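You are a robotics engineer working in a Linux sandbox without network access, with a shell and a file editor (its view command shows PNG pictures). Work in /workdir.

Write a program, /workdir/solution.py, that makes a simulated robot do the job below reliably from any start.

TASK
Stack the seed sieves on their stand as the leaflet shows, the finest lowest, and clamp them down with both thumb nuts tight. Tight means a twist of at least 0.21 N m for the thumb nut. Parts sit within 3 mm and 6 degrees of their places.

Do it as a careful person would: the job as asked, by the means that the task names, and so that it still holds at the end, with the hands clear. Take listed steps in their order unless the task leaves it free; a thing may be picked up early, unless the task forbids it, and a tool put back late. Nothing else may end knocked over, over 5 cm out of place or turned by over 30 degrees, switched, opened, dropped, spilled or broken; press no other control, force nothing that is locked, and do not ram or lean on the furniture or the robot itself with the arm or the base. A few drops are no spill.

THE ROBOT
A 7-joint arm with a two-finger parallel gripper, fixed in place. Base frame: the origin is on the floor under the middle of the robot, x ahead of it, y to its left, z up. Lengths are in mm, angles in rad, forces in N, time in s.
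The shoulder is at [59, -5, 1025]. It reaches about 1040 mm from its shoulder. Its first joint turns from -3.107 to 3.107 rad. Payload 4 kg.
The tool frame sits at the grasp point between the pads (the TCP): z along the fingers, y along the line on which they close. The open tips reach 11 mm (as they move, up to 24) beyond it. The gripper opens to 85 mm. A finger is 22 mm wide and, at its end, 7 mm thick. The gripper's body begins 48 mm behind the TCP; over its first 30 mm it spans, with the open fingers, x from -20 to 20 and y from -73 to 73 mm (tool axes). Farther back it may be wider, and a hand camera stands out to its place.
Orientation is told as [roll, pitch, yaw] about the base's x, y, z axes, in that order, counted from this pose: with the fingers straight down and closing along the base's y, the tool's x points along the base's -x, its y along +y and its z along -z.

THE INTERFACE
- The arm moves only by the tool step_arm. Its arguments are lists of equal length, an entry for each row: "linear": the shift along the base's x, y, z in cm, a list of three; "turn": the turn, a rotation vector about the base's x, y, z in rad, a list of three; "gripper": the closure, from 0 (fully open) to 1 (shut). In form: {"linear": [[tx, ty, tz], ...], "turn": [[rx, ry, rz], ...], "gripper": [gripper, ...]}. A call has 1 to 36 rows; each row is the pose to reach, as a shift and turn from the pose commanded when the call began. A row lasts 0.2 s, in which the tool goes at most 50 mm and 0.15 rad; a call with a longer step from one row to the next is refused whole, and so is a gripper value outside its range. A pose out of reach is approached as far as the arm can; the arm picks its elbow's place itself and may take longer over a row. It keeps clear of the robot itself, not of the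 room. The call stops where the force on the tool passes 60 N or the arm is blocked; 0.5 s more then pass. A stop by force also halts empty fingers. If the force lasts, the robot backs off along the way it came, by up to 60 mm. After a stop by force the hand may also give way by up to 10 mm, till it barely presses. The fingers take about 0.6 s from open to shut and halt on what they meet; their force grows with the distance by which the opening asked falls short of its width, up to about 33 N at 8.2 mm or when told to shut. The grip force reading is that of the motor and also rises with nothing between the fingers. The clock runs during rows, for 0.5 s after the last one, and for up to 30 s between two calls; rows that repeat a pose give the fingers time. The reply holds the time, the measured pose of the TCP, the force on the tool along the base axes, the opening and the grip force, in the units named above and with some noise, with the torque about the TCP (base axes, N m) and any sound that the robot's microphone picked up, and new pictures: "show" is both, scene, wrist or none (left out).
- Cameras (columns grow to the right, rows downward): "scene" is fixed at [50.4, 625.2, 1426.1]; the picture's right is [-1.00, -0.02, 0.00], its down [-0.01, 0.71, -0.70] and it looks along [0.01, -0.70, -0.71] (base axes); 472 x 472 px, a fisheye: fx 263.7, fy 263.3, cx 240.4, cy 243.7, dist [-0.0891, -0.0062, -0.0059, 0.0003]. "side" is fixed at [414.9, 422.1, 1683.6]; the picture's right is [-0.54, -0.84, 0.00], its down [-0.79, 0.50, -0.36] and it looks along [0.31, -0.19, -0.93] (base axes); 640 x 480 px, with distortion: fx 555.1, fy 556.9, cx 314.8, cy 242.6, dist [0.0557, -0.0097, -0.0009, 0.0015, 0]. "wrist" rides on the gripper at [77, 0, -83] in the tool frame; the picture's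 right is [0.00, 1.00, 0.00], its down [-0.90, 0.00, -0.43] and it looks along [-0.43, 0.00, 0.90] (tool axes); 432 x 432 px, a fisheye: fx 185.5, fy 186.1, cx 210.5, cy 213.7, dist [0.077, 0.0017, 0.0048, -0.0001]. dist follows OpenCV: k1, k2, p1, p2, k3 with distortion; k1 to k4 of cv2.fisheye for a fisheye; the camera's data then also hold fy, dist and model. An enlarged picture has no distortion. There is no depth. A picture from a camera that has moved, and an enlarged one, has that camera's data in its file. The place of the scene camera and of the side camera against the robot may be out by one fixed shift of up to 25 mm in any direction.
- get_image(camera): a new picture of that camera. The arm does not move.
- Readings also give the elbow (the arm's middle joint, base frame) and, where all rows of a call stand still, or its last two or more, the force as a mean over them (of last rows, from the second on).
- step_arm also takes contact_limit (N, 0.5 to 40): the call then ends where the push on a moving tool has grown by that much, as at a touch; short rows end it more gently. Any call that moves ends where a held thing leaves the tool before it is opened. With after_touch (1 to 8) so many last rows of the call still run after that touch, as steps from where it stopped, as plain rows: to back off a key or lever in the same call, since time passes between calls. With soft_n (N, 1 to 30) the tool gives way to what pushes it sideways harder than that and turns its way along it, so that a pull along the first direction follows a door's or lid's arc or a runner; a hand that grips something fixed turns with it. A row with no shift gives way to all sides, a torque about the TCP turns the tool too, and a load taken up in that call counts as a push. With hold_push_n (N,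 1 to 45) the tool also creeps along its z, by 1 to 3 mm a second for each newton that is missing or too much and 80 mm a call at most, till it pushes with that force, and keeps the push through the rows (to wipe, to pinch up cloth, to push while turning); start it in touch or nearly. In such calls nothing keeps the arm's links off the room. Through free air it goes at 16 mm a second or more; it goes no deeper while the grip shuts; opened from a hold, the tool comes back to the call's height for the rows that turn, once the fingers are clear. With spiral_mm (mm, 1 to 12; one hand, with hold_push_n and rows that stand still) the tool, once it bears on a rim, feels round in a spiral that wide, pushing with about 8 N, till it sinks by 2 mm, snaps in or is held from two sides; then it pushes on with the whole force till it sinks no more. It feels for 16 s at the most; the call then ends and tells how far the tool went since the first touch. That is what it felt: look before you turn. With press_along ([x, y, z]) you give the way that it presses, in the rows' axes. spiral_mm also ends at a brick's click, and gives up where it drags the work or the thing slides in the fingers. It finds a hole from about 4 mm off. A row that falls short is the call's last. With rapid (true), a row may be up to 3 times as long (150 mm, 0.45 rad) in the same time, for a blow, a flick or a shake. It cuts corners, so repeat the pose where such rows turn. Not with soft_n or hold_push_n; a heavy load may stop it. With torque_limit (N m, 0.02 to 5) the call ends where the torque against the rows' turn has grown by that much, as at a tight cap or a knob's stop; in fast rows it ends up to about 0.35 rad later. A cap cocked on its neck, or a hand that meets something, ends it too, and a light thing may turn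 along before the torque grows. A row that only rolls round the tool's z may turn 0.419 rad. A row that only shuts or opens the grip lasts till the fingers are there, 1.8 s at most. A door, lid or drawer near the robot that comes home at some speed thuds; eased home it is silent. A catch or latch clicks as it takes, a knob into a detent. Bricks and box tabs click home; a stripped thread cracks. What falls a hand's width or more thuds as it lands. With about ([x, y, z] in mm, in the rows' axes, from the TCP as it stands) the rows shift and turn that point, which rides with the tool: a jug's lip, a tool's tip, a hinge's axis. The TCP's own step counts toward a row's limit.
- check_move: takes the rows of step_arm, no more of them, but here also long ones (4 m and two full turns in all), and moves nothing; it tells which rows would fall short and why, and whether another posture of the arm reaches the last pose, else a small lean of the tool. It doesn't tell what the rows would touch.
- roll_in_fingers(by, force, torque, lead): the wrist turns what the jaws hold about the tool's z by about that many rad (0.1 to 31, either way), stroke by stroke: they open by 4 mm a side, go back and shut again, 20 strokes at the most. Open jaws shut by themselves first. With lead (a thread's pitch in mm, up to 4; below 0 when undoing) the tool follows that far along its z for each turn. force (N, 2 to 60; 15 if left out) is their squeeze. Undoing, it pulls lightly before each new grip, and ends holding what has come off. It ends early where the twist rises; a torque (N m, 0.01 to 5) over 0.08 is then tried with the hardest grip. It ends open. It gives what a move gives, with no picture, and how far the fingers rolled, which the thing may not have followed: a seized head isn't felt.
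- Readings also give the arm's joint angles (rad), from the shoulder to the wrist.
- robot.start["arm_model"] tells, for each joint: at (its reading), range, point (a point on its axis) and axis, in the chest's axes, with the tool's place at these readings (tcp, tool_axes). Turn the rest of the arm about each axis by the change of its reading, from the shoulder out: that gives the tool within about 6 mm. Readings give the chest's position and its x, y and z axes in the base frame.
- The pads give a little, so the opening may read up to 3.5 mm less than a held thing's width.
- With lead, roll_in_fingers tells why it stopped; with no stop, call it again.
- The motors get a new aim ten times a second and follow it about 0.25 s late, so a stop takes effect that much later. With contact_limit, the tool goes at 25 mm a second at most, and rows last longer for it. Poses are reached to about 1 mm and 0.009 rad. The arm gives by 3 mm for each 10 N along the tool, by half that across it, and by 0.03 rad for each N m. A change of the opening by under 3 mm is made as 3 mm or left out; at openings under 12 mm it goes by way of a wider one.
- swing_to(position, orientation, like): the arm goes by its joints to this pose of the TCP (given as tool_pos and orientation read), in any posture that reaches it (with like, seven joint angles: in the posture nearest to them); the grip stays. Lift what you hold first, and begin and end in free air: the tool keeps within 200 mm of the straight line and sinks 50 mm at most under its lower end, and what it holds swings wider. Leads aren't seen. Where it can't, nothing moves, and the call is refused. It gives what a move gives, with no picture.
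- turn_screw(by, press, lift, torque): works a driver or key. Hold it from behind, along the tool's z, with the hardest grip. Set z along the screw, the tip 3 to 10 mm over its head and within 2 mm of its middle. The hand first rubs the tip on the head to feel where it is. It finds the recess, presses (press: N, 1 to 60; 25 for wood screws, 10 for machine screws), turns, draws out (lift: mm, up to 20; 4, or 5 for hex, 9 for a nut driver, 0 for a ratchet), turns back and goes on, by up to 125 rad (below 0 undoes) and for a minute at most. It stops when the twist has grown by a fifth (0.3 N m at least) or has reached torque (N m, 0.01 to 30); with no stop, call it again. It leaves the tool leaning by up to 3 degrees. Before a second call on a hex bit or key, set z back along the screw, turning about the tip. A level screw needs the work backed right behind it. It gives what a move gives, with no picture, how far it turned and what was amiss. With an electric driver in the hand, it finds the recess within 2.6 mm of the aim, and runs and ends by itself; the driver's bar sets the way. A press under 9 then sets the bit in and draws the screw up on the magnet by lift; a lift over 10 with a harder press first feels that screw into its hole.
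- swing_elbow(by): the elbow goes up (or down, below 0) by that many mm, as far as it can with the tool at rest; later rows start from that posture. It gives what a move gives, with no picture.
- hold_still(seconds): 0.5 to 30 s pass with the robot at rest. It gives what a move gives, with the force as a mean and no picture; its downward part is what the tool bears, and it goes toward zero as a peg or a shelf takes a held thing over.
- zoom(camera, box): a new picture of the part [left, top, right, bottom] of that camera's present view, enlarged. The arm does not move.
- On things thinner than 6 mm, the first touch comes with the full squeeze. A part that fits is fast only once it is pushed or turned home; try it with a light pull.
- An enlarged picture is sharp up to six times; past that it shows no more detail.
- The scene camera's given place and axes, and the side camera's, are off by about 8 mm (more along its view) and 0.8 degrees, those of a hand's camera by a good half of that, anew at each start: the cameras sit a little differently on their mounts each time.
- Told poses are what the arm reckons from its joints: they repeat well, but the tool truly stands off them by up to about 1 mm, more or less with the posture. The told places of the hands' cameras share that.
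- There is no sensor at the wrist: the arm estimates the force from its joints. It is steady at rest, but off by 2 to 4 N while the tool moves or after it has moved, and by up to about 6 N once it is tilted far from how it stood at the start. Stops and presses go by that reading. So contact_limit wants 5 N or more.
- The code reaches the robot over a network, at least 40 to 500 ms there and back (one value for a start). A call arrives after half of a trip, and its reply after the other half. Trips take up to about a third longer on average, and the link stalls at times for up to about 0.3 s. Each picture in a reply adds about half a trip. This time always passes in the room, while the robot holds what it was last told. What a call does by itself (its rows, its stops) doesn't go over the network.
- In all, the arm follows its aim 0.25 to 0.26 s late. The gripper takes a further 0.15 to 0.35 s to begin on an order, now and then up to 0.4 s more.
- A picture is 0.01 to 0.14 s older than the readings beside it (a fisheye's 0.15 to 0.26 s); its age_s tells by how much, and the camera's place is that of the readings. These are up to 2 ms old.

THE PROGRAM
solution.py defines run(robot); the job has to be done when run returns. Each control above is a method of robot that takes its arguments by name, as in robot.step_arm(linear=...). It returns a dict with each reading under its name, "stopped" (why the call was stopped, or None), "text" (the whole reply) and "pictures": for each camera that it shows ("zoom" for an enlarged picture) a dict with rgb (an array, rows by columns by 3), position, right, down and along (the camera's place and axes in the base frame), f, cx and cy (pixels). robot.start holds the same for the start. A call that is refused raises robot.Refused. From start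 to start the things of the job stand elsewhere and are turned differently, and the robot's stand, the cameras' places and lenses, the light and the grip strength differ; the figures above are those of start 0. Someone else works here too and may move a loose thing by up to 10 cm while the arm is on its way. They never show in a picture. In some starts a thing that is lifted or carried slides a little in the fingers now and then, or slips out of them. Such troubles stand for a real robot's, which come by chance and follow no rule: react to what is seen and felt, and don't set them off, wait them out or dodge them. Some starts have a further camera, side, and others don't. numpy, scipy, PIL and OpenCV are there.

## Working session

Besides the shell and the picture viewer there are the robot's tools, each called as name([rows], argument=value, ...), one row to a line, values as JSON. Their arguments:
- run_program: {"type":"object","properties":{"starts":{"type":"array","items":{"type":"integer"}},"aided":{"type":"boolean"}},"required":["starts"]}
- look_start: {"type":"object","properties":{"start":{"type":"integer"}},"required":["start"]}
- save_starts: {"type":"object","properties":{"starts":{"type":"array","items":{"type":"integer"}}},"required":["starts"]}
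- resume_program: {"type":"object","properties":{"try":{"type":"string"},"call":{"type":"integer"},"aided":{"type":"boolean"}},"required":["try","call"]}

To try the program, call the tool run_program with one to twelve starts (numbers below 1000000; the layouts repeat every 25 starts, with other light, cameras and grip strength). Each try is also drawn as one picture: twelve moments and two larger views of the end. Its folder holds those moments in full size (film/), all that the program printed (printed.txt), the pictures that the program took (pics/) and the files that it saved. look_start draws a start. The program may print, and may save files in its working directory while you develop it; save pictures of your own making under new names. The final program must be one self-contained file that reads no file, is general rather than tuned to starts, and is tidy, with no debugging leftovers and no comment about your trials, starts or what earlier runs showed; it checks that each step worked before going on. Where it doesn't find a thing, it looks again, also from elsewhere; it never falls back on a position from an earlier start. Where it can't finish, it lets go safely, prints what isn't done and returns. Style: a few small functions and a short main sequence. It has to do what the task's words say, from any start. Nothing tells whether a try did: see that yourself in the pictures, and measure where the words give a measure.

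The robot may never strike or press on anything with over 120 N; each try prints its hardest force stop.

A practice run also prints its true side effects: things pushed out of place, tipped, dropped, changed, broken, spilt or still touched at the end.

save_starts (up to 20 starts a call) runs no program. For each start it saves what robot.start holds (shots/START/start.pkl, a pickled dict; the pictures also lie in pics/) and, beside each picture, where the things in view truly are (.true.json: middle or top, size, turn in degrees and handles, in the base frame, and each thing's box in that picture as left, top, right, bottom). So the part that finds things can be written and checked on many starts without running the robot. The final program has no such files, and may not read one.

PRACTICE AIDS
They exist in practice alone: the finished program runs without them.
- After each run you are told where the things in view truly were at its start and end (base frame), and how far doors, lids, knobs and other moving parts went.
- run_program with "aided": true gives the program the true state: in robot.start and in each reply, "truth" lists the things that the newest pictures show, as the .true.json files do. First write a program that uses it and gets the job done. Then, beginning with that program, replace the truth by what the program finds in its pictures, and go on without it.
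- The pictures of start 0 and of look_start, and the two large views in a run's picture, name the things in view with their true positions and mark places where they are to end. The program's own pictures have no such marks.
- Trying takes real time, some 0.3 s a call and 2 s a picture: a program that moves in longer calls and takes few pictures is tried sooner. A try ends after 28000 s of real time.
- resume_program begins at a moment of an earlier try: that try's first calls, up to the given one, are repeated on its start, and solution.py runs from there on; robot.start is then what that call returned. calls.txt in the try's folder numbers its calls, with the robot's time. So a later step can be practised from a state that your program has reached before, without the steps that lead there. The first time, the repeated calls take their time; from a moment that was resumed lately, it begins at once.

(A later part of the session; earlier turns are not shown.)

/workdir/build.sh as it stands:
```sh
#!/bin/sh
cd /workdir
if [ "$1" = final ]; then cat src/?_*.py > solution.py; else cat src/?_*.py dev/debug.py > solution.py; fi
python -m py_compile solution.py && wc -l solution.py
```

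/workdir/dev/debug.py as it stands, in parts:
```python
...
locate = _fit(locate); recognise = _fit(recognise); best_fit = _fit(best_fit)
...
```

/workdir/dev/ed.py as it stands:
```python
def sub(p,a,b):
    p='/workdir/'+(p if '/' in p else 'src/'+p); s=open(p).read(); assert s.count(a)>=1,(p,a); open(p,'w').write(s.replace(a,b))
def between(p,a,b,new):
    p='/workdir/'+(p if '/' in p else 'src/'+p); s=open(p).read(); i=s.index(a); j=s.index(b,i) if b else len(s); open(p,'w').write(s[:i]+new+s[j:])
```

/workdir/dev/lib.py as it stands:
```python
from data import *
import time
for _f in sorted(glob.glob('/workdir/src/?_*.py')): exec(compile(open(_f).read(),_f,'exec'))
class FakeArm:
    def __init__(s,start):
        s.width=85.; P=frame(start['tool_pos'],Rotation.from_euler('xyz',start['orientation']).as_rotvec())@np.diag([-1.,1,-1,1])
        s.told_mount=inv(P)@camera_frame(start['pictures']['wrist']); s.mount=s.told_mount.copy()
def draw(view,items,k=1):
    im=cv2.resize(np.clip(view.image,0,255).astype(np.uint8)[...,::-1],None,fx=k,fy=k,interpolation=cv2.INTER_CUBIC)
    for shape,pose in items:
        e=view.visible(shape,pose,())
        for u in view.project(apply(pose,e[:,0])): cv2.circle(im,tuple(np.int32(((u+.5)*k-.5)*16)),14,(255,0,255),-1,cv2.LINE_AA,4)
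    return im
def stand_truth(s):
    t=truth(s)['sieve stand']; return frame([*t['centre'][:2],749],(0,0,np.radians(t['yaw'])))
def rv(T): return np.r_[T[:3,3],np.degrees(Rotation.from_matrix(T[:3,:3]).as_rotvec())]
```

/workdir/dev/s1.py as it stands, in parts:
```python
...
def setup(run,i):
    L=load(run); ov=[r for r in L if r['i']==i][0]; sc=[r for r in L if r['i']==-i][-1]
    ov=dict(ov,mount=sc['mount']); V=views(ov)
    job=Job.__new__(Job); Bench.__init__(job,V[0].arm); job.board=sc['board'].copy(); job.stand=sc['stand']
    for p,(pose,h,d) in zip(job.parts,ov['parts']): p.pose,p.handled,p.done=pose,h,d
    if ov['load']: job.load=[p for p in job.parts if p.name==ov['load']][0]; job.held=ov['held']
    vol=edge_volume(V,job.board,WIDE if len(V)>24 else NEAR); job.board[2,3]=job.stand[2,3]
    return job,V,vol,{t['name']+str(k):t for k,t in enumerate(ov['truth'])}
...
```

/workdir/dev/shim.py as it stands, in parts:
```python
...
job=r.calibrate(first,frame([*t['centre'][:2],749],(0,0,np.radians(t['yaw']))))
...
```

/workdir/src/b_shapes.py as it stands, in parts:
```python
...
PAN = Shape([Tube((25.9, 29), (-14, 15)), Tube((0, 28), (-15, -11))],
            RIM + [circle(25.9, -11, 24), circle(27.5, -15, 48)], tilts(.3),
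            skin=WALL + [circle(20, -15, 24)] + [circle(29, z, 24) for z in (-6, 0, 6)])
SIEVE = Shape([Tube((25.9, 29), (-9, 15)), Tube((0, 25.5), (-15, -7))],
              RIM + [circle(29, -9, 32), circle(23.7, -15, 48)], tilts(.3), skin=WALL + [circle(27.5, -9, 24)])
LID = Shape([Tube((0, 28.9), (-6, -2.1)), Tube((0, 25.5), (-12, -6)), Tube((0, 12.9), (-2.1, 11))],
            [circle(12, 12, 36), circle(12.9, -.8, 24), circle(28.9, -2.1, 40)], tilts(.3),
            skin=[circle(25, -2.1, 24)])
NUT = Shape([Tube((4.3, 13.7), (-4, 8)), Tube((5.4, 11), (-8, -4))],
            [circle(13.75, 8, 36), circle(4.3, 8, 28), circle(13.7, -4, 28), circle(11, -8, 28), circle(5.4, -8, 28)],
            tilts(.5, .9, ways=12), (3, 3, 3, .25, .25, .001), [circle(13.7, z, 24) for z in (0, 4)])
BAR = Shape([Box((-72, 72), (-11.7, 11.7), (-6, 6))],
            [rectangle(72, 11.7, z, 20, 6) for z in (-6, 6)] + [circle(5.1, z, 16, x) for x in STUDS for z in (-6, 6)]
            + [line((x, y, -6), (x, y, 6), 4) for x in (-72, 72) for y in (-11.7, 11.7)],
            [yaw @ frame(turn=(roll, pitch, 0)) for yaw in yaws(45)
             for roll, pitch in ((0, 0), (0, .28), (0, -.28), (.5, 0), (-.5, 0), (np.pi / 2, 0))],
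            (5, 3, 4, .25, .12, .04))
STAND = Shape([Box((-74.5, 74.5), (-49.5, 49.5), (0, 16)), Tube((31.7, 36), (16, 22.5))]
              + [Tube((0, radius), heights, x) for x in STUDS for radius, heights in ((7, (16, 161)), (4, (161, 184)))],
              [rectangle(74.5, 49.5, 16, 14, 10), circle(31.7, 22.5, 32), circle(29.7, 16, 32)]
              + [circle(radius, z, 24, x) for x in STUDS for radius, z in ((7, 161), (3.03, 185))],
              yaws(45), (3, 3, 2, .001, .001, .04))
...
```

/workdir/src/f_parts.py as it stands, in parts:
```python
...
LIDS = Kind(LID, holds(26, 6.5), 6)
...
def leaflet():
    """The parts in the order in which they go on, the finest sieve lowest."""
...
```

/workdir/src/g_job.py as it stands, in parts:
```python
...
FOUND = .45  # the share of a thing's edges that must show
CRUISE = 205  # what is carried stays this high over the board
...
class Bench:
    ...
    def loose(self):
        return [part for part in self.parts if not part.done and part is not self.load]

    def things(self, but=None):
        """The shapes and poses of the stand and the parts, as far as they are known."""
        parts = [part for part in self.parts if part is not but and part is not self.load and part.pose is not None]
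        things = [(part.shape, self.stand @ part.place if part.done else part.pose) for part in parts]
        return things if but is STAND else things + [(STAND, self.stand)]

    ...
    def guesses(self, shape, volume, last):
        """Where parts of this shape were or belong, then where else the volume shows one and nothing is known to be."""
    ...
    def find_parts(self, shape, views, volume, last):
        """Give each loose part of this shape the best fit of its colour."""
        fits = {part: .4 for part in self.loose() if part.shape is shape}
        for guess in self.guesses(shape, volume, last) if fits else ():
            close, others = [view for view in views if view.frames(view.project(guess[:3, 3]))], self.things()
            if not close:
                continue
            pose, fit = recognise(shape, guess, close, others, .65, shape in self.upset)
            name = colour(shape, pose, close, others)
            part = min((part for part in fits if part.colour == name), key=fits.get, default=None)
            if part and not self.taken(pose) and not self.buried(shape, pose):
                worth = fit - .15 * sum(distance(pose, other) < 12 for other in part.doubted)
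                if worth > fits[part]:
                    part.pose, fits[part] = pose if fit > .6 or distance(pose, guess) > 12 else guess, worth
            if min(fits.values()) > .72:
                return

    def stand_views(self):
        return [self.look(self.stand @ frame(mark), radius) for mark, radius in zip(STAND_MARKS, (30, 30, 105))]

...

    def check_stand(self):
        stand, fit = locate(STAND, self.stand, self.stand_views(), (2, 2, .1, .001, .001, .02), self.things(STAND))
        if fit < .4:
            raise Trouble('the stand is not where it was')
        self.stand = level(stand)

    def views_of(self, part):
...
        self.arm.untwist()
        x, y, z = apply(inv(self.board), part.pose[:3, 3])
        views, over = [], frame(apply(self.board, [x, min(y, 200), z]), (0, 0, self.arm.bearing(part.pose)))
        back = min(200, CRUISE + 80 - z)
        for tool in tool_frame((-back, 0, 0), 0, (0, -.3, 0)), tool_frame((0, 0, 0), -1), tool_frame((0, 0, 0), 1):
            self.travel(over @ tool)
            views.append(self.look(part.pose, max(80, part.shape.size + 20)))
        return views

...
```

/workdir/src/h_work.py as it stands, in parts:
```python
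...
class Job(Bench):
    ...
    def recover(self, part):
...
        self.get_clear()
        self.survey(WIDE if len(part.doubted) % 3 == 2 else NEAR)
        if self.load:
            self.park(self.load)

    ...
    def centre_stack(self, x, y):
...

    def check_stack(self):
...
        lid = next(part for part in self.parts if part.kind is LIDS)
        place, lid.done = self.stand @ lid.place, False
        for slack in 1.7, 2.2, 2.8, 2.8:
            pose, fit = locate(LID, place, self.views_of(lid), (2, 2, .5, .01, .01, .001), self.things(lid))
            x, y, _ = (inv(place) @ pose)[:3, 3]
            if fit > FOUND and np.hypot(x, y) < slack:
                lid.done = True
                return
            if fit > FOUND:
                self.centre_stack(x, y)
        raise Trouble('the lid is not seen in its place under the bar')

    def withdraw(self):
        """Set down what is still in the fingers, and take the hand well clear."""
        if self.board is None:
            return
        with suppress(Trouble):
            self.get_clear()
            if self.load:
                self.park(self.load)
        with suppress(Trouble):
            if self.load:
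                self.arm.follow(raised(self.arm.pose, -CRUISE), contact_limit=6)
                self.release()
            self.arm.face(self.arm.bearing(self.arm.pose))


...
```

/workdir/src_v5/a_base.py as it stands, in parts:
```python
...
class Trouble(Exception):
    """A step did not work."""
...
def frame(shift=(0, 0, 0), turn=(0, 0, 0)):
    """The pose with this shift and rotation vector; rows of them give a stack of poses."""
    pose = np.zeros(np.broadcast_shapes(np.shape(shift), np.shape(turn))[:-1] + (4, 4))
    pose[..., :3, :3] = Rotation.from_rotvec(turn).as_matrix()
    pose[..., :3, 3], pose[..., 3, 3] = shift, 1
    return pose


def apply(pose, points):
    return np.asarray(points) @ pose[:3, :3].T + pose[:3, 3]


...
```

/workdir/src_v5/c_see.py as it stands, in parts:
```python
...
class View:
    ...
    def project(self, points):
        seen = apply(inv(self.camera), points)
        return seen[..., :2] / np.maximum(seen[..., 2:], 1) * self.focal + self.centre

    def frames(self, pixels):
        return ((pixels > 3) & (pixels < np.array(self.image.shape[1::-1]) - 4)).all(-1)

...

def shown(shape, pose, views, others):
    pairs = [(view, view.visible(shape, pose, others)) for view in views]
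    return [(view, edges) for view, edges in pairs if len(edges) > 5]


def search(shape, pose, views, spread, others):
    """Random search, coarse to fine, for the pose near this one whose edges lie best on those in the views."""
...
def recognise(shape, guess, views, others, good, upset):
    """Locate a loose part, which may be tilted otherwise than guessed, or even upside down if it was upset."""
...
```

```bash
cd /workdir/dev; export OMP_NUM_THREADS=1 OPENBLAS_NUM_THREADS=1; python - <<'E'
from ed import *
sub('g_job.py',"""    def check_stand(self):
        stand, fit = locate(STAND, self.stand, self.stand_views(), (2, 2, .1, .001, .001, .02), self.things(STAND))
""","""    def check_stand(self, views=None):
        views = views or self.stand_views()
        stand, fit = locate(STAND, self.stand, views, (2, 2, .1, .001, .001, .02), self.things(STAND))
""")
between('h_work.py',"    def check_stack(self):","    def withdraw","""    def check_stack(self):
        \"\"\"The stack may creep while the nuts are turned: look at its lid once more, and centre it if need be.\"\"\"
        lid = next(part for part in self.parts if part.kind is LIDS)
        lid.done = False
        for slack in 1.7, 2.2, 2.8, 2.8:
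            views = self.views_of(lid)
            self.check_stand(views)
            pose, fit = locate(LID, self.stand @ lid.place, views, (2, 2, .5, .01, .01, .001), self.things(lid))
            x, y, _ = apply(inv(self.stand), pose[:3, 3])
            if fit > FOUND and np.hypot(x, y) < slack:
                lid.done = True
                return
            if fit > FOUND:
                self.centre_stack(x, y)
        raise Trouble('the lid is not seen in its place under the bar')

""")
E
awk '$1>=30 && $1<=62 || $1>=335 && $1<=405 {printf "%s:%s ", $1, substr($4,1,2)}' ../runs/038_start1015/calls.txt
```

```text
30:zo 31:st 32:zo 33:zo 34:zo 35:zo 36:zo 37:zo 38:st 39:zo 40:zo 41:zo 42:st 43:zo 44:zo 45:zo 46:st 47:zo 48:zo 49:zo 50:st 51:zo 52:zo 53:zo 54:st 55:zo 56:zo 57:zo 58:st 59:zo 60:st 61:zo 62:st 335:zo 336:st 337:st 338:st 339:zo 340:st 341:st 342:st 343:zo 344:st 345:zo 346:zo 347:zo 348:st 349:zo 350:st 351:st 352:st 353:st 354:st 355:zo 356:st 357:st 358:st 359:st 360:zo 361:st 362:zo 363:st 364:zo 365:st 366:st 367:zo 368:zo 369:zo 370:st 371:st 372:st 373:st 374:st 375:ro 376:ro 377:ro 378:ro 379:st 380:sw 381:st 382:zo 383:st 384:zo 385:st 386:zo 387:st 388:zo 389:st 390:zo 391:st 392:zo 393:st 394:st 395:st 396:zo 397:st 398:st 399:st 400:st 401:st 402:st 403:st 404:st 405:zo 
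```

```bash
cd /workdir/dev; export OMP_NUM_THREADS=1 OPENBLAS_NUM_THREADS=1; cat > tail.txt <<'E'
        nut = job.parts[8]; nut.handled = True; nut.pose = job.board @ frame((-160, 170, 0)); job.upset.add(NUT)
        if (job.stand @ job.parts[7].place)[0, 3] < 226: job.stand = job.stand @ frame(turn=(0, 0, np.pi))
        job.parts[7].pose = job.stand @ job.parts[7].place
        nut.doubted = [nut.pose] * 2
        job.recover(nut); job.fit(nut); job.check_stack(); print('ok')
E
python shim.py 038_start1015 39 8
```

```text
1389 solution.py
```

resume_program(try="038_start1015", call=403, aided=true)

```text
start 1015: the program ran to its end; ended at 2353 s after 650 calls; force stops 0; side effects: none; picture: runs/042_start1015/film.png
truly, at the start (base frame, mm): sieve stand middle [225.0, -523.0, 842.0], turned -135.0 degrees; catch pan middle [218.0, -381.0, 764.0], turned -173.0 degrees; blue sieve middle [94.0, -588.0, 764.0], turned 42.0 degrees; green sieve middle [87.0, -462.0, 764.0], turned -39.0 degrees; yellow sieve middle [39.0, -686.0, 764.0], turned 112.0 degrees; red sieve middle [416.0, -418.0, 764.0], turned 22.0 degrees; sieve lid middle [151.0, -639.0, 761.0], turned -135.0 degrees; clamp bar middle [287.0, -665.0, 760.0], turned -146.0 degrees; thumb nut middle [453.0, -538.0, 755.0], turned -84.0 degrees; thumb nut middle [13.0, -597.0, 757.0], turned 131.0 degrees; sieve board middle [233.0, -530.0, 750.0], turned -135.0 degrees; fleece middle [640.0, -393.0, 757.0], its own corners [[606.0, -495.0, 741.0], [715.0, -456.0, 742.0], [626.0, -306.0, 741.0], [517.0, -354.0, 741.0]], 28% lying open
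truly, at the end (base frame, mm): sieve stand middle [226.0, -522.0, 842.0], turned -135.0 degrees; catch pan middle [226.0, -522.0, 780.0], turned -166.0 degrees; blue sieve middle [226.0, -522.0, 804.0], turned 36.0 degrees; green sieve middle [227.0, -522.0, 828.0], turned -46.0 degrees; yellow sieve middle [226.0, -522.0, 852.0], turned 162.0 degrees; red sieve middle [226.0, -523.0, 876.0], turned -11.0 degrees; sieve lid middle [227.0, -523.0, 897.0], turned -144.0 degrees; clamp bar middle [226.0, -522.0, 916.0], turned -136.0 degrees; thumb nut middle [637.0, -510.0, 750.0], turned 159.0 degrees; thumb nut middle [266.0, -483.0, 930.0], turned 123.0 degrees; sieve board middle [233.0, -530.0, 750.0], turned -135.0 degrees
second thumb nut: stopped in row 6: the held thing left the tool; the commanded pose is now the measured one
second thumb nut: the arm fell short
second thumb nut: the arm fell short
second thumb nut: it is not where it was
second thumb nut: it is not where it was
second thumb nut: it is not where it was
second thumb nut: it is not where it was
second thumb nut: it is not where it was
second thumb nut: it is not where it was
second thumb nut: it is not where it was
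second thumb nut: it is not where it was
second thumb nut: it is not where it was
second thumb nut: it is not where it was
second thumb nut: the arm fell short
Stopped the second thumb nut did not get to its place
```

```bash
cd /workdir && cut -c1-230 runs/042_start1015/log.txt
```

```text
[  1     0] RECOVER second thumb nut j []
[ 56  1174]   overview#1
[ 56  1174] survey 803s [('secon', [557.0, -607.0, 749.0])]
[ 56  1174] ADVANCE second thumb nut j [-1.   0.4  0.2  1.4 -0.1  1.2  0.1]
[ 62  1222]   fit#2 inspect NUT q 0.67 moved [-2.7 -2.3 -0.4 -2.7  0.5  2.3] tilt 2.6 err [-1.  -0.4  0.5] true tilt 0 thumb nut
[ 62  1222]   off place [-242.2  285.2 -181.3]
[ 62  1222]   hold [ -9.3   0.   18.7  -0.  -28.6  -0. ] flat True 27.5 tool [ 551.1 -597.3  767.5] 26.3 1s
[ 66  1247]   fit#3 pick NUT q 0.68 moved [ 0.2 -0.2 -1.  -0.3 -0.1 -1.7] tilt 2.9 err [-1.3 -0.4 -0.5] true tilt 0 thumb nut
[ 69  1257]     step_arm stopped in row 6: the held thing left the tool; the commanded pose is  thud  [550.6, -597.4, 963.0] F [-0.9, -0.2, 0.8] w 0.0
[ 69  1257] !!! TROUBLE in pick stopped in row 6: the held thing left the tool; the commanded pose is now the measured one
[ 69  1257] RECOVER second thumb nut j [-0.8  0.9  0.2  0.8 -0.3  1.   0.3]
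[101  1284]   overview#4
[101  1284] survey 304s [('secon', [261.0, -210.0, 786.0])]
[101  1284] ADVANCE second thumb nut j [-0.7  0.4  0.4  1.4 -0.2  1.3  0.1]
[103  1322] SHORT [122.9 -65.6 977.8] [142.8 -95.7 985.4] 17.0 [-0.476, -0.707, 0.106, 2.478, 0.152, 1.094, -0.302] clock: 1322.2 tool_pos: [142.8, -95.7, 985.4] orientation: [-0.003, 0.284, 2.325] ft_force: [-0.1, 0.3, 0.9] torqu
[103  1322] !!! TROUBLE in inspect the arm fell short
[103  1322] RECOVER second thumb nut j [-0.5 -0.7  0.1  2.5  0.2  1.1 -0.3]
[134  1347]   overview#5
[134  1347] survey 363s [('secon', [261.0, -210.0, 786.0])]
[134  1347] ADVANCE second thumb nut j [-0.6  0.4  0.7  1.5 -0.3  1.2  0.2]
[138  1390] SHORT [122.9 -65.6 977.6] [135.5 -93.7 989.6] 17.0 [-0.508, -0.721, 0.115, 2.461, 0.14, 1.134, -0.267] clock: 1390.5 tool_pos: [135.5, -93.7, 989.6] orientation: [-0.009, 0.27, 2.311] ft_force: [0.9, -0.5, 0.6] torque:
[138  1390] !!! TROUBLE in inspect the arm fell short
[138  1390] RECOVER second thumb nut j [-0.5 -0.7  0.1  2.5  0.1  1.1 -0.3]
[193  1425]   overview#6
[193  1425] survey 858s [('secon', [626.0, -518.0, 753.0])]
[193  1425] ADVANCE second thumb nut j [-0.7  0.3  0.6  1.5 -0.2  1.2  0.2]
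[201  1479]   fit#7 inspect NUT q 0.42 moved [-12.1   1.3   5.9 131.2 -14.1 -59.4] tilt 7.8 err [-0.7  0.1 -0.6] true tilt 172 thumb nut
[201  1479] !!! TROUBLE in inspect it is not where it was
[201  1479] RECOVER second thumb nut j [-0.7  1.1  0.   0.2 -0.   1.8  1. ]
[232  1513]   overview#8
[232  1513] survey 347s [('secon', [396.0, -263.0, 753.0])]
[232  1513] ADVANCE second thumb nut j [-0.8  0.3  0.4  1.6 -0.1  1.1  0.1]
[238  1559]   fit#9 inspect NUT q 0.27 moved [ 2.   1.1  4.9 -8.   0.2 -0. ] tilt 82.0 err [ 125.6  222.6 -176.2] true tilt 0 thumb nut
[238  1559] !!! TROUBLE in inspect it is not where it was
[238  1559] RECOVER second thumb nut j [-0.9  0.4 -0.3  1.7  0.1  1.1  0.9]
[269  1594]   overview#10
[269  1594] survey 300s [('secon', [392.0, -260.0, 754.0])]
[269  1594] ADVANCE second thumb nut j [-0.9  0.3  0.1  1.4 -0.   1.3  0. ]
[275  1639]   fit#11 inspect NUT q 0.29 moved [  4.3 -11.3   5.5 -58.7  79.4 -68.7] tilt 81.5 err [157.6 263.6 -36.7] true tilt 0 catch pan
[275  1639] !!! TROUBLE in inspect it is not where it was
[275  1639] RECOVER second thumb nut j [-0.9  0.3 -0.3  1.7  0.1  1.1  0.9]
[330  1688]   overview#12
[330  1688] survey 845s [('secon', [122.0, -1062.0, 760.0])]
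[330  1688] ADVANCE second thumb nut j [-0.9  0.3  0.1  1.4 -0.1  1.3  0. ]
[336  1737]   fit#13 inspect NUT q 0.28 moved [ 30.5  17.4  -3.4 117.   53.1 -70.9] tilt 89.5 err [-26.3 -78.1 -49. ] true tilt 0 clear tube
[336  1737] !!! TROUBLE in inspect it is not where it was
[336  1737] RECOVER second thumb nut j [-1.6  1.1  0.2  0.2 -0.2  1.8  1.1]
[367  1773]   overview#14
[367  1773] survey 306s [('secon', [122.0, -326.0, 754.0])]
[367  1773] ADVANCE second thumb nut j [-0.9  0.5  0.3  1.2 -0.2  1.4  0.1]
[373  1821]   fit#15 inspect NUT q 0.20 moved [ -8.4   9.9   8.1  33.8  65.8 106.9] tilt 66.6 err [-94.7 193.4 -38.5] true tilt 0 catch pan
[373  1821] !!! TROUBLE in inspect it is not where it was
[373  1821] RECOVER second thumb nut j [-2.3  0.3 -1.2  1.9  0.3  1.1  0.6]
[404  1855]   overview#16
[404  1855] survey 328s [('secon', [131.0, -329.0, 742.0])]
[404  1855] ADVANCE second thumb nut j [-1.6  0.4 -0.9  1.4  0.4  1.3 -0.3]
[412  1907]   fit#17 inspect NUT q 0.23 moved [  9.9   7.   -6.7 -30.7  22.  -76.9] tilt 78.5 err [-92.9 197.4 -51.6] true tilt 0 catch pan
[412  1907] !!! TROUBLE in inspect it is not where it was
[412  1907] RECOVER second thumb nut j [-2.2  0.3 -1.   1.9  0.3  1.1  0.7]
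[467  1952]   overview#18
[467  1952] survey 938s [('secon', [398.0, -763.0, 783.0])]
[467  1952] ADVANCE second thumb nut j [-1.4  0.5 -0.8  1.4  0.5  1.3 -0.4]
[475  2006]   fit#19 inspect NUT q 0.40 moved [  -1.3    4.3   -2.6 -121.1   16.7  107.5] tilt 20.4 err [-23.5  66.9 -92. ] true tilt 0 sieve leaflet
[475  2006] !!! TROUBLE in inspect it is not where it was
[475  2006] RECOVER second thumb nut j [-1.2  1.1  0.1  0.2 -0.1  1.8  1.1]
[506  2042]   overview#20
[506  2042] survey 358s [('secon', [399.0, -758.0, 781.0])]
[506  2042] ADVANCE second thumb nut j [-0.8  0.3  0.3  1.4 -0.1  1.2  0.1]
[512  2086]   fit#21 inspect NUT q 0.43 moved [   2.7    4.1    7.8 -170.4   -0.4   -8.3] tilt 30.7 err [ -20.8   67.  -100.8] true tilt 0 sieve leaflet
[512  2086] !!! TROUBLE in inspect it is not where it was
[512  2086] RECOVER second thumb nut j [-1.1  1.1  0.4  0.2 -0.3  1.8  1.1]
[543  2123]   overview#22
[543  2123] survey 349s [('secon', [401.0, -758.0, 772.0])]
[543  2123] ADVANCE second thumb nut j [-0.6  0.5  0.6  1.4 -0.3  1.3  0.3]
[551  2172]   fit#23 inspect NUT q 0.44 moved [ -2.4   1.6  -3.9 -59.1  66.3 -28.8] tilt 83.0 err [ -24.7   68.7 -103.1] true tilt 0 sieve leaflet
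[551  2172] !!! TROUBLE in inspect it is not where it was
[551  2172] RECOVER second thumb nut j [-1.2  1.1  0.2  0.2 -0.1  1.8  1.1]
[606  2219]   overview#24
[606  2219] survey 987s [('secon', [134.0, -1042.0, 764.0])]
[606  2219] ADVANCE second thumb nut j [-0.8  0.3  0.4  1.5 -0.1  1.2  0.1]
[612  2269]   fit#25 inspect NUT q 0.26 moved [  -9.9    2.7    1.2  -95.    27.9 -116.8] tilt 86.5 err [ 11.7 -21.9 -41.6] true tilt 0 clear tube
[612  2269] !!! TROUBLE in inspect it is not where it was
[612  2269] RECOVER second thumb nut j [-1.5  1.1  0.4  0.3 -0.3  1.8  1.1]
[643  2305]   overview#26
[643  2305] survey 244s [('secon', [149.0, -321.0, 760.0])]
[643  2305] ADVANCE second thumb nut j [-0.7  0.2  0.4  1.5 -0.1  1.2  0.1]
[645  2343] SHORT [  95.7 -127.8  978.2] [ 101.7 -135.8  981.4] 17.0 [-0.494, -0.682, 0.192, 2.487, 0.33, 1.112, -0.749] clock: 2342.9 tool_pos: [101.7, -135.8, 981.4] orientation: [0.002, 0.292, 1.85] ft_force: [0.2, -1.6, -1.7] 
[645  2343] !!! TROUBLE in inspect the arm fell short
```

View /workdir/runs/042_start1015/film.png

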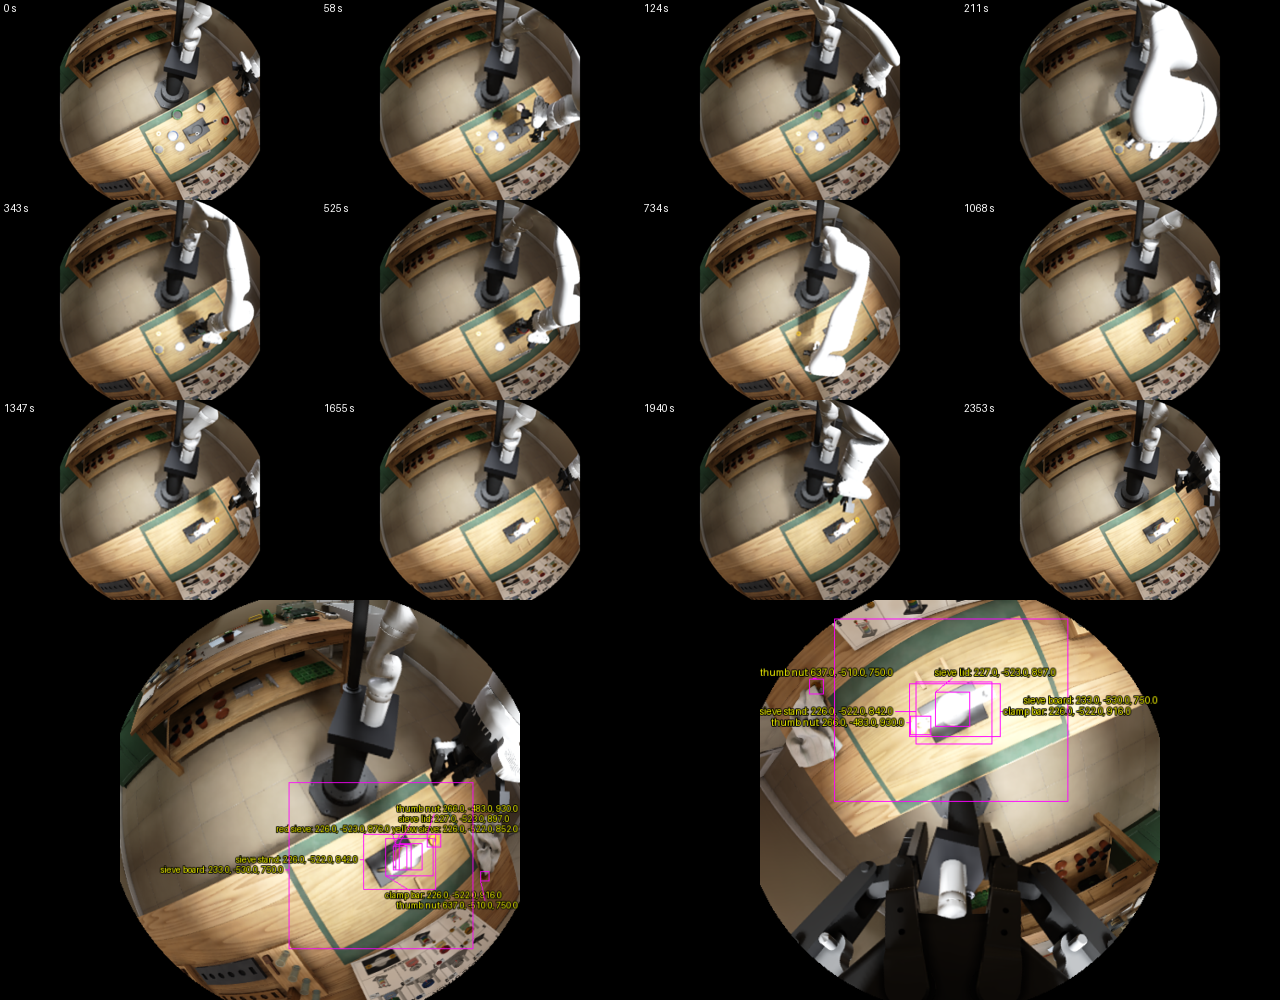

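```bash
cd /workdir/dev; export OMP_NUM_THREADS=1 OPENBLAS_NUM_THREADS=1; python - <<'E'
from ed import *
sub('g_job.py',"""        for guess in self.guesses(shape, volume, last) if fits else ():
            close, others = [view for view in views if view.frames(view.project(guess[:3, 3]))], self.things()
            if not close:
                continue
            pose, fit = recognise(shape, guess, close, others, .65, shape in self.upset)
""","""        for rank, guess in enumerate(self.guesses(shape, volume, last) if fits else ()):
            close, others = showing(views, guess[:3, 3])[:8], self.things()
            if not close:
                continue
            good = .65 if rank < 2 + 3 * len(fits) else 0  # unlikely guesses are tried only as they lie
            pose, fit = recognise(shape, guess, close, others, good, shape in self.upset)
""")
sub('c_see.py',"def shown(shape, pose, views, others):","""def showing(views, point):
    \"\"\"The views that have a point in their picture, the one with it nearest to the middle first.\"\"\"
    views = [view for view in views if view.frames(view.project(point))]
    return sorted(views, key=lambda view: np.abs(view.project(point) / view.image.shape[1::-1] - .5).max())


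def shown(shape, pose, views, others):""")
sub('g_job.py',"        back = min(200, CRUISE + 80 - z)\n","        back = min(200, CRUISE + 80 - z, norm(over[:2, 3] - self.arm.shoulder[:2]) - 170)\n")
E
cat s6.py; cat s4.py | head -30
```

```text
from s1 import *
import lib
job,V,vol,T=setup(sys.argv[1],int(sys.argv[2])); sh=globals()[sys.argv[3]]; job.upset.add(sh)
rec=recognise
def spy(shape,g,*a):
    r=rec(shape,g,*a); print(rv(g).round(),rv(r[0]).round(),round(r[1],2),flush=True); return r
lib.recognise=spy
last={p:p.pose for p in job.loose()}
for p in last:
    if p.shape is sh: p.pose=None
job.find_parts(sh,V,vol,last); print([(p.name,p.pose[:3,3].round()) for p in last if p.shape is sh and p.pose is not None])
# margins of the first survey: true fits against the best false one
from s1 import *
import os
from multiprocessing import Pool
def one(d):
    job,V,vol,T=setup(os.path.basename(d),1); T=list(T.values()); out=d[-12:]
    global recognise
    rec=recognise; got=[]
    def spy(shape,*a):
        r=rec(shape,*a); got.append((shape,*r)); return r
    import lib; lib.recognise=spy
    for sh in SIEVE,LID,PAN,BAR,NUT: job.find_parts(sh,V,vol,{p:None for p in job.parts})
    lib.recognise=rec
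    key={LID:'lid',SIEVE:'sieve',PAN:'pan',BAR:'bar',NUT:'nut'}
    for sh,k in key.items():
        C=[t['centre'] for t in T if t['name'].endswith(k) and 'centre' in t]
        tr=[max([q for s,p,q in got if s is sh and norm(p[:3,3]-c)<8],default=0) for c in C]
        fa=max([q for s,p,q in got if s is sh and min([norm(p[:3,3]-c) for c in C],default=99)>=8],default=0)
        ok=all(p.pose is not None and min([norm(p.pose[:3,3]-c) for c in C],default=0)<8 for p in job.parts if p.shape is sh)
        out+=f" | {k} {min(tr,default=9):.2f}/{fa:.2f}{'' if ok else ' WRONG'}"
    print(out,flush=True)
if __name__=='__main__':
    cv2.setNumThreads(1)
    Pool(1).map(one,sorted(sum([glob.glob('/workdir/runs/'+a) for a in sys.argv[1:]],[])),1)
```

```bash
cd /workdir/dev; export OMP_NUM_THREADS=1 OPENBLAS_NUM_THREADS=1; cat > s7.py <<'E'
from s1 import *
import os,re
def one(d,i,upset):
    job,V,vol,T=setup(d,i); T=list(T.values()); t=time.time(); job.upset=upset
    last={p:p.pose for p in job.loose()}
    for p in last: p.pose=None
    for sh in SIEVE,LID,PAN,BAR,NUT: job.find_parts(sh,V,vol,last)
    bad=[]
    for p in last:
        key={'lid':'sieve lid'}.get(p.name,'thumb nut' if 'nut' in p.name else p.name)
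        C=[x['centre'] for x in T if x['name']==key and 'centre' in x]
        if C and (p.pose is None or min(norm(p.pose[:3,3]-c) for c in C)>8): bad.append((p.name,None if p.pose is None else p.pose[:3,3].round().tolist(),C))
    print(d,i,len(last),f'{time.time()-t:.0f}s',bad or 'ok',flush=True)
todo=[]
for d in sorted(glob.glob('/workdir/runs/03[3567]*')):
    cur=pending=None; up=set()
    for l in open(d+'/log.txt'):
        m=re.search(r'ADVANCE (.*) j',l)
        if m: cur=m.group(1)
        if 'TROUBLE' in l and 'left the tool' in l: pending=cur; up=up|{p.shape for p in leaflet() if p.name==cur}
        m=re.search(r'overview#(\d+)',l)
        if m and pending: todo.append((os.path.basename(d),int(m.group(1)),up,'nut' not in pending)); pending=None
todo.sort(key=lambda x:x[3])
first=[(os.path.basename(d),1,set()) for d in sorted(glob.glob('/workdir/runs/035*'))]
print(len(todo))
for a in [x[:3] for x in todo[:8]]+first[:8]+[x[:3] for x in todo[8:]]: one(*a)
E
timeout 570 python s7.py
```

```text
28
033_start213 65 1 2s ok
033_start213 68 1 48s ok
033_start213 73 1 41s ok
036_start302 58 2 24s ok
036_start304 62 1 39s ok
036_start350 76 1 47s ok
037_start319 56 2 41s ok
037_start327 64 2 45s ok
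035_start300 1 9 15s ok
035_start303 1 9 36s ok
035_start307 1 9 92s ok
035_start308 1 9 17s ok
035_start311 1 9 18s ok
035_start312 1 9 16s ok
035_start315 1 9 34s ok
```

```bash
cd /workdir && rm -rf src_v6 && cp -r src src_v6 && ./build.sh final && md5sum solution.py && awk 'length>120{print FILENAME": "FNR}' solution.py; grep -n "_log\|pickle\|open(" solution.py; diff <(cat src_v5/?_*.py) solution.py | grep '^>' | cut -c1-125; python -c "
import solution; print('imports fine')"
```

```text
1301 solution.py
842c16e8b4393cab002695f65b6466e5  solution.py
> TABLE = Shape([Box((-480, 480), (-230, 350), (-9, -8))])
> LEAFLET = Shape([Box((-300, 300), (222 + .27 * z, 223 + .27 * z), (z, z + 20)) for z in range(0, 260, 20)])
> CLOTH = Shape([Box((-480, -285), (60, 300), (-8, 60))])
> GLASSWARE = Shape([Box((400, 480), (50, 340), (-8, 115))])
> def showing(views, point):
>     """The views that have a point in their picture, the one with it nearest to the middle first."""
>     views = [view for view in views if view.frames(view.project(point))]
>     return sorted(views, key=lambda view: np.abs(view.project(point) / view.image.shape[1::-1] - .5).max())
> 
> 
> # The spaces searched, in the board's frame: the mat, and for a part that has rolled away the table round it.
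> NEAR = np.array([(-330., -230, -9), (330, 240, 48)])
> WIDE = np.array([(-460., -230, -9), (460, 330, 48)])
> Volume = namedtuple('Volume', 'corner edges')
> def edge_volume(views, board, space):
>     shape = np.round((space[1] - space[0]) / CELL).astype(int) + 1
>         plane = (inv(view.camera) @ board @ frame(space[0] + [0, 0, layer * CELL[2]]))[:3, [0, 1, 3]]
>     return Volume(space[0], ndimage.gaussian_filter(total / np.maximum(count, 1)[..., None], (0, .7, .7, 0)))
>     pad, (layers, rows, columns, _) = 60, volume.edges.shape
>     padded = np.pad(volume.edges, ((0, 0), (pad, pad), (pad, pad), (0, 0))).transpose(3, 0, 1, 2).copy()
>             cells = np.round((edges[:, 0] + [0, 0, height - volume.corner[2]]) / CELL).astype(int) + [pad, pad, 0]
>                 if z < layers:
>                     window = padded[:, z, y:y + rows, x:x + columns]
>     return [board @ frame([*(volume.corner[:2] + CELL[:2] * peak[::-1]), 0]) @ poses[which[peak]] for peak in peaks]
>             + holds(24, 3, range(-60, 61, 20), (-4, 0, 4), range(0, 9, 2), (-.2, 0, .2), np.linspace(-.82, .82, 42))
>     def overview(self, space):
>         """Views of a whole space from four points, which differ each time."""
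>         tiles = list(product(*(np.linspace(a + 135, b - 135, int((b - a) / 185)) for a, b in space.T[:2]), [0]))
>             views += [self.look(self.board @ frame(tile), 142) for tile in tiles]
>     def scan(self, views, space):
>         return edge_volume(views, self.board, space)
>         for rank, guess in enumerate(self.guesses(shape, volume, last) if fits else ()):
>             close, others = showing(views, guess[:3, 3])[:8], self.things()
>             good = .65 if rank < 2 + 3 * len(fits) else 0  # unlikely guesses are tried only as they lie
>             pose, fit = recognise(shape, guess, close, others, good, shape in self.upset)
>     def survey(self, space):
>         views = self.overview(space)
>         volume = self.scan(views, space)
>             volume = self.scan(views, space)
>     def check_stand(self, views=None):
>         views = views or self.stand_views()
>         stand, fit = locate(STAND, self.stand, views, (2, 2, .1, .001, .001, .02), self.things(STAND))
>     def views_of(self, part):
>         """Views of a part from three sides; the hand stays well in front of the leaflet."""
>         x, y, z = apply(inv(self.board), part.pose[:3, 3])
>         views, over = [], frame(apply(self.board, [x, min(y, 200), z]), (0, 0, self.arm.bearing(part.pose)))
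>         back = min(200, CRUISE + 80 - z, norm(over[:2, 3] - self.arm.shoulder[:2]) - 170)
>         return views
> 
>     def inspect(self, part):
>         """Measure a part's pose."""
>         if part.pose is None:
>             raise Trouble('it is not in sight')
>         views = self.views_of(part)
>         """Points on everything else; the places of cloth and leaflet are only assumed, so they yield to the part."""
>         scenery = [BOARD, TABLE, GLASSWARE] + [CLOTH] * int(CLOTH.gap(self.board, part.pose[None, :3, 3]) > 20)
>         behind = max(0, apply(inv(self.board) @ part.pose, part.shape.points)[:, 1].max() - LEAFLET.solids[0].low[1])
>         things = [(shape, self.board) for shape in scenery] + [(LEAFLET, self.board @ frame((0, behind, 0)))]
>         return [apply(pose, shape.points) for shape, pose in self.things(part) + things]
>         arm.follow(raised(tool, 0 if hold.square else -6), rows=20, contact_limit=6)
>     def recover(self, part):
>         """Find everything again, at times further afield, and put down what is still in the fingers."""
>         self.survey(WIDE if len(part.doubted) % 3 == 2 else NEAR)
>                     self.recover(part)
>     def centre_stack(self, x, y):
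>         """Close the fingers round the top of the stack, as nearly along its offset as the bar allows."""
>         yaw = heading(self.stand) - np.clip(np.arctan(x / y), -.4, .4)
>         tool = min((tool_frame(apply(self.stand, [0, 0, 140]), yaw + turn) for turn in (0, np.pi)), key=self.arm.twist)
>         opening = SIEVES.holds[0].width + SPARE
>         self.arm.grip(opening)
>         self.approach(tool, 0)
>         self.arm.settle(tool)
>         self.arm.grip(0)
>         self.arm.grip(opening)
>         self.rise()
> 
>     def check_stack(self):
>         """The stack may creep while the nuts are turned: look at its lid once more, and centre it if need be."""
>         lid = next(part for part in self.parts if part.kind is LIDS)
>         lid.done = False
>         for slack in 1.7, 2.2, 2.8, 2.8:
>             views = self.views_of(lid)
>             self.check_stand(views)
>             pose, fit = locate(LID, self.stand @ lid.place, views, (2, 2, .5, .01, .01, .001), self.things(lid))
>             x, y, _ = apply(inv(self.stand), pose[:3, 3])
>             if fit > FOUND and np.hypot(x, y) < slack:
>                 lid.done = True
>                 return
>             if fit > FOUND:
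>                 self.centre_stack(x, y)
>         raise Trouble('the lid is not seen in its place under the bar')
> 
>         job.check_stack()
imports fine
```

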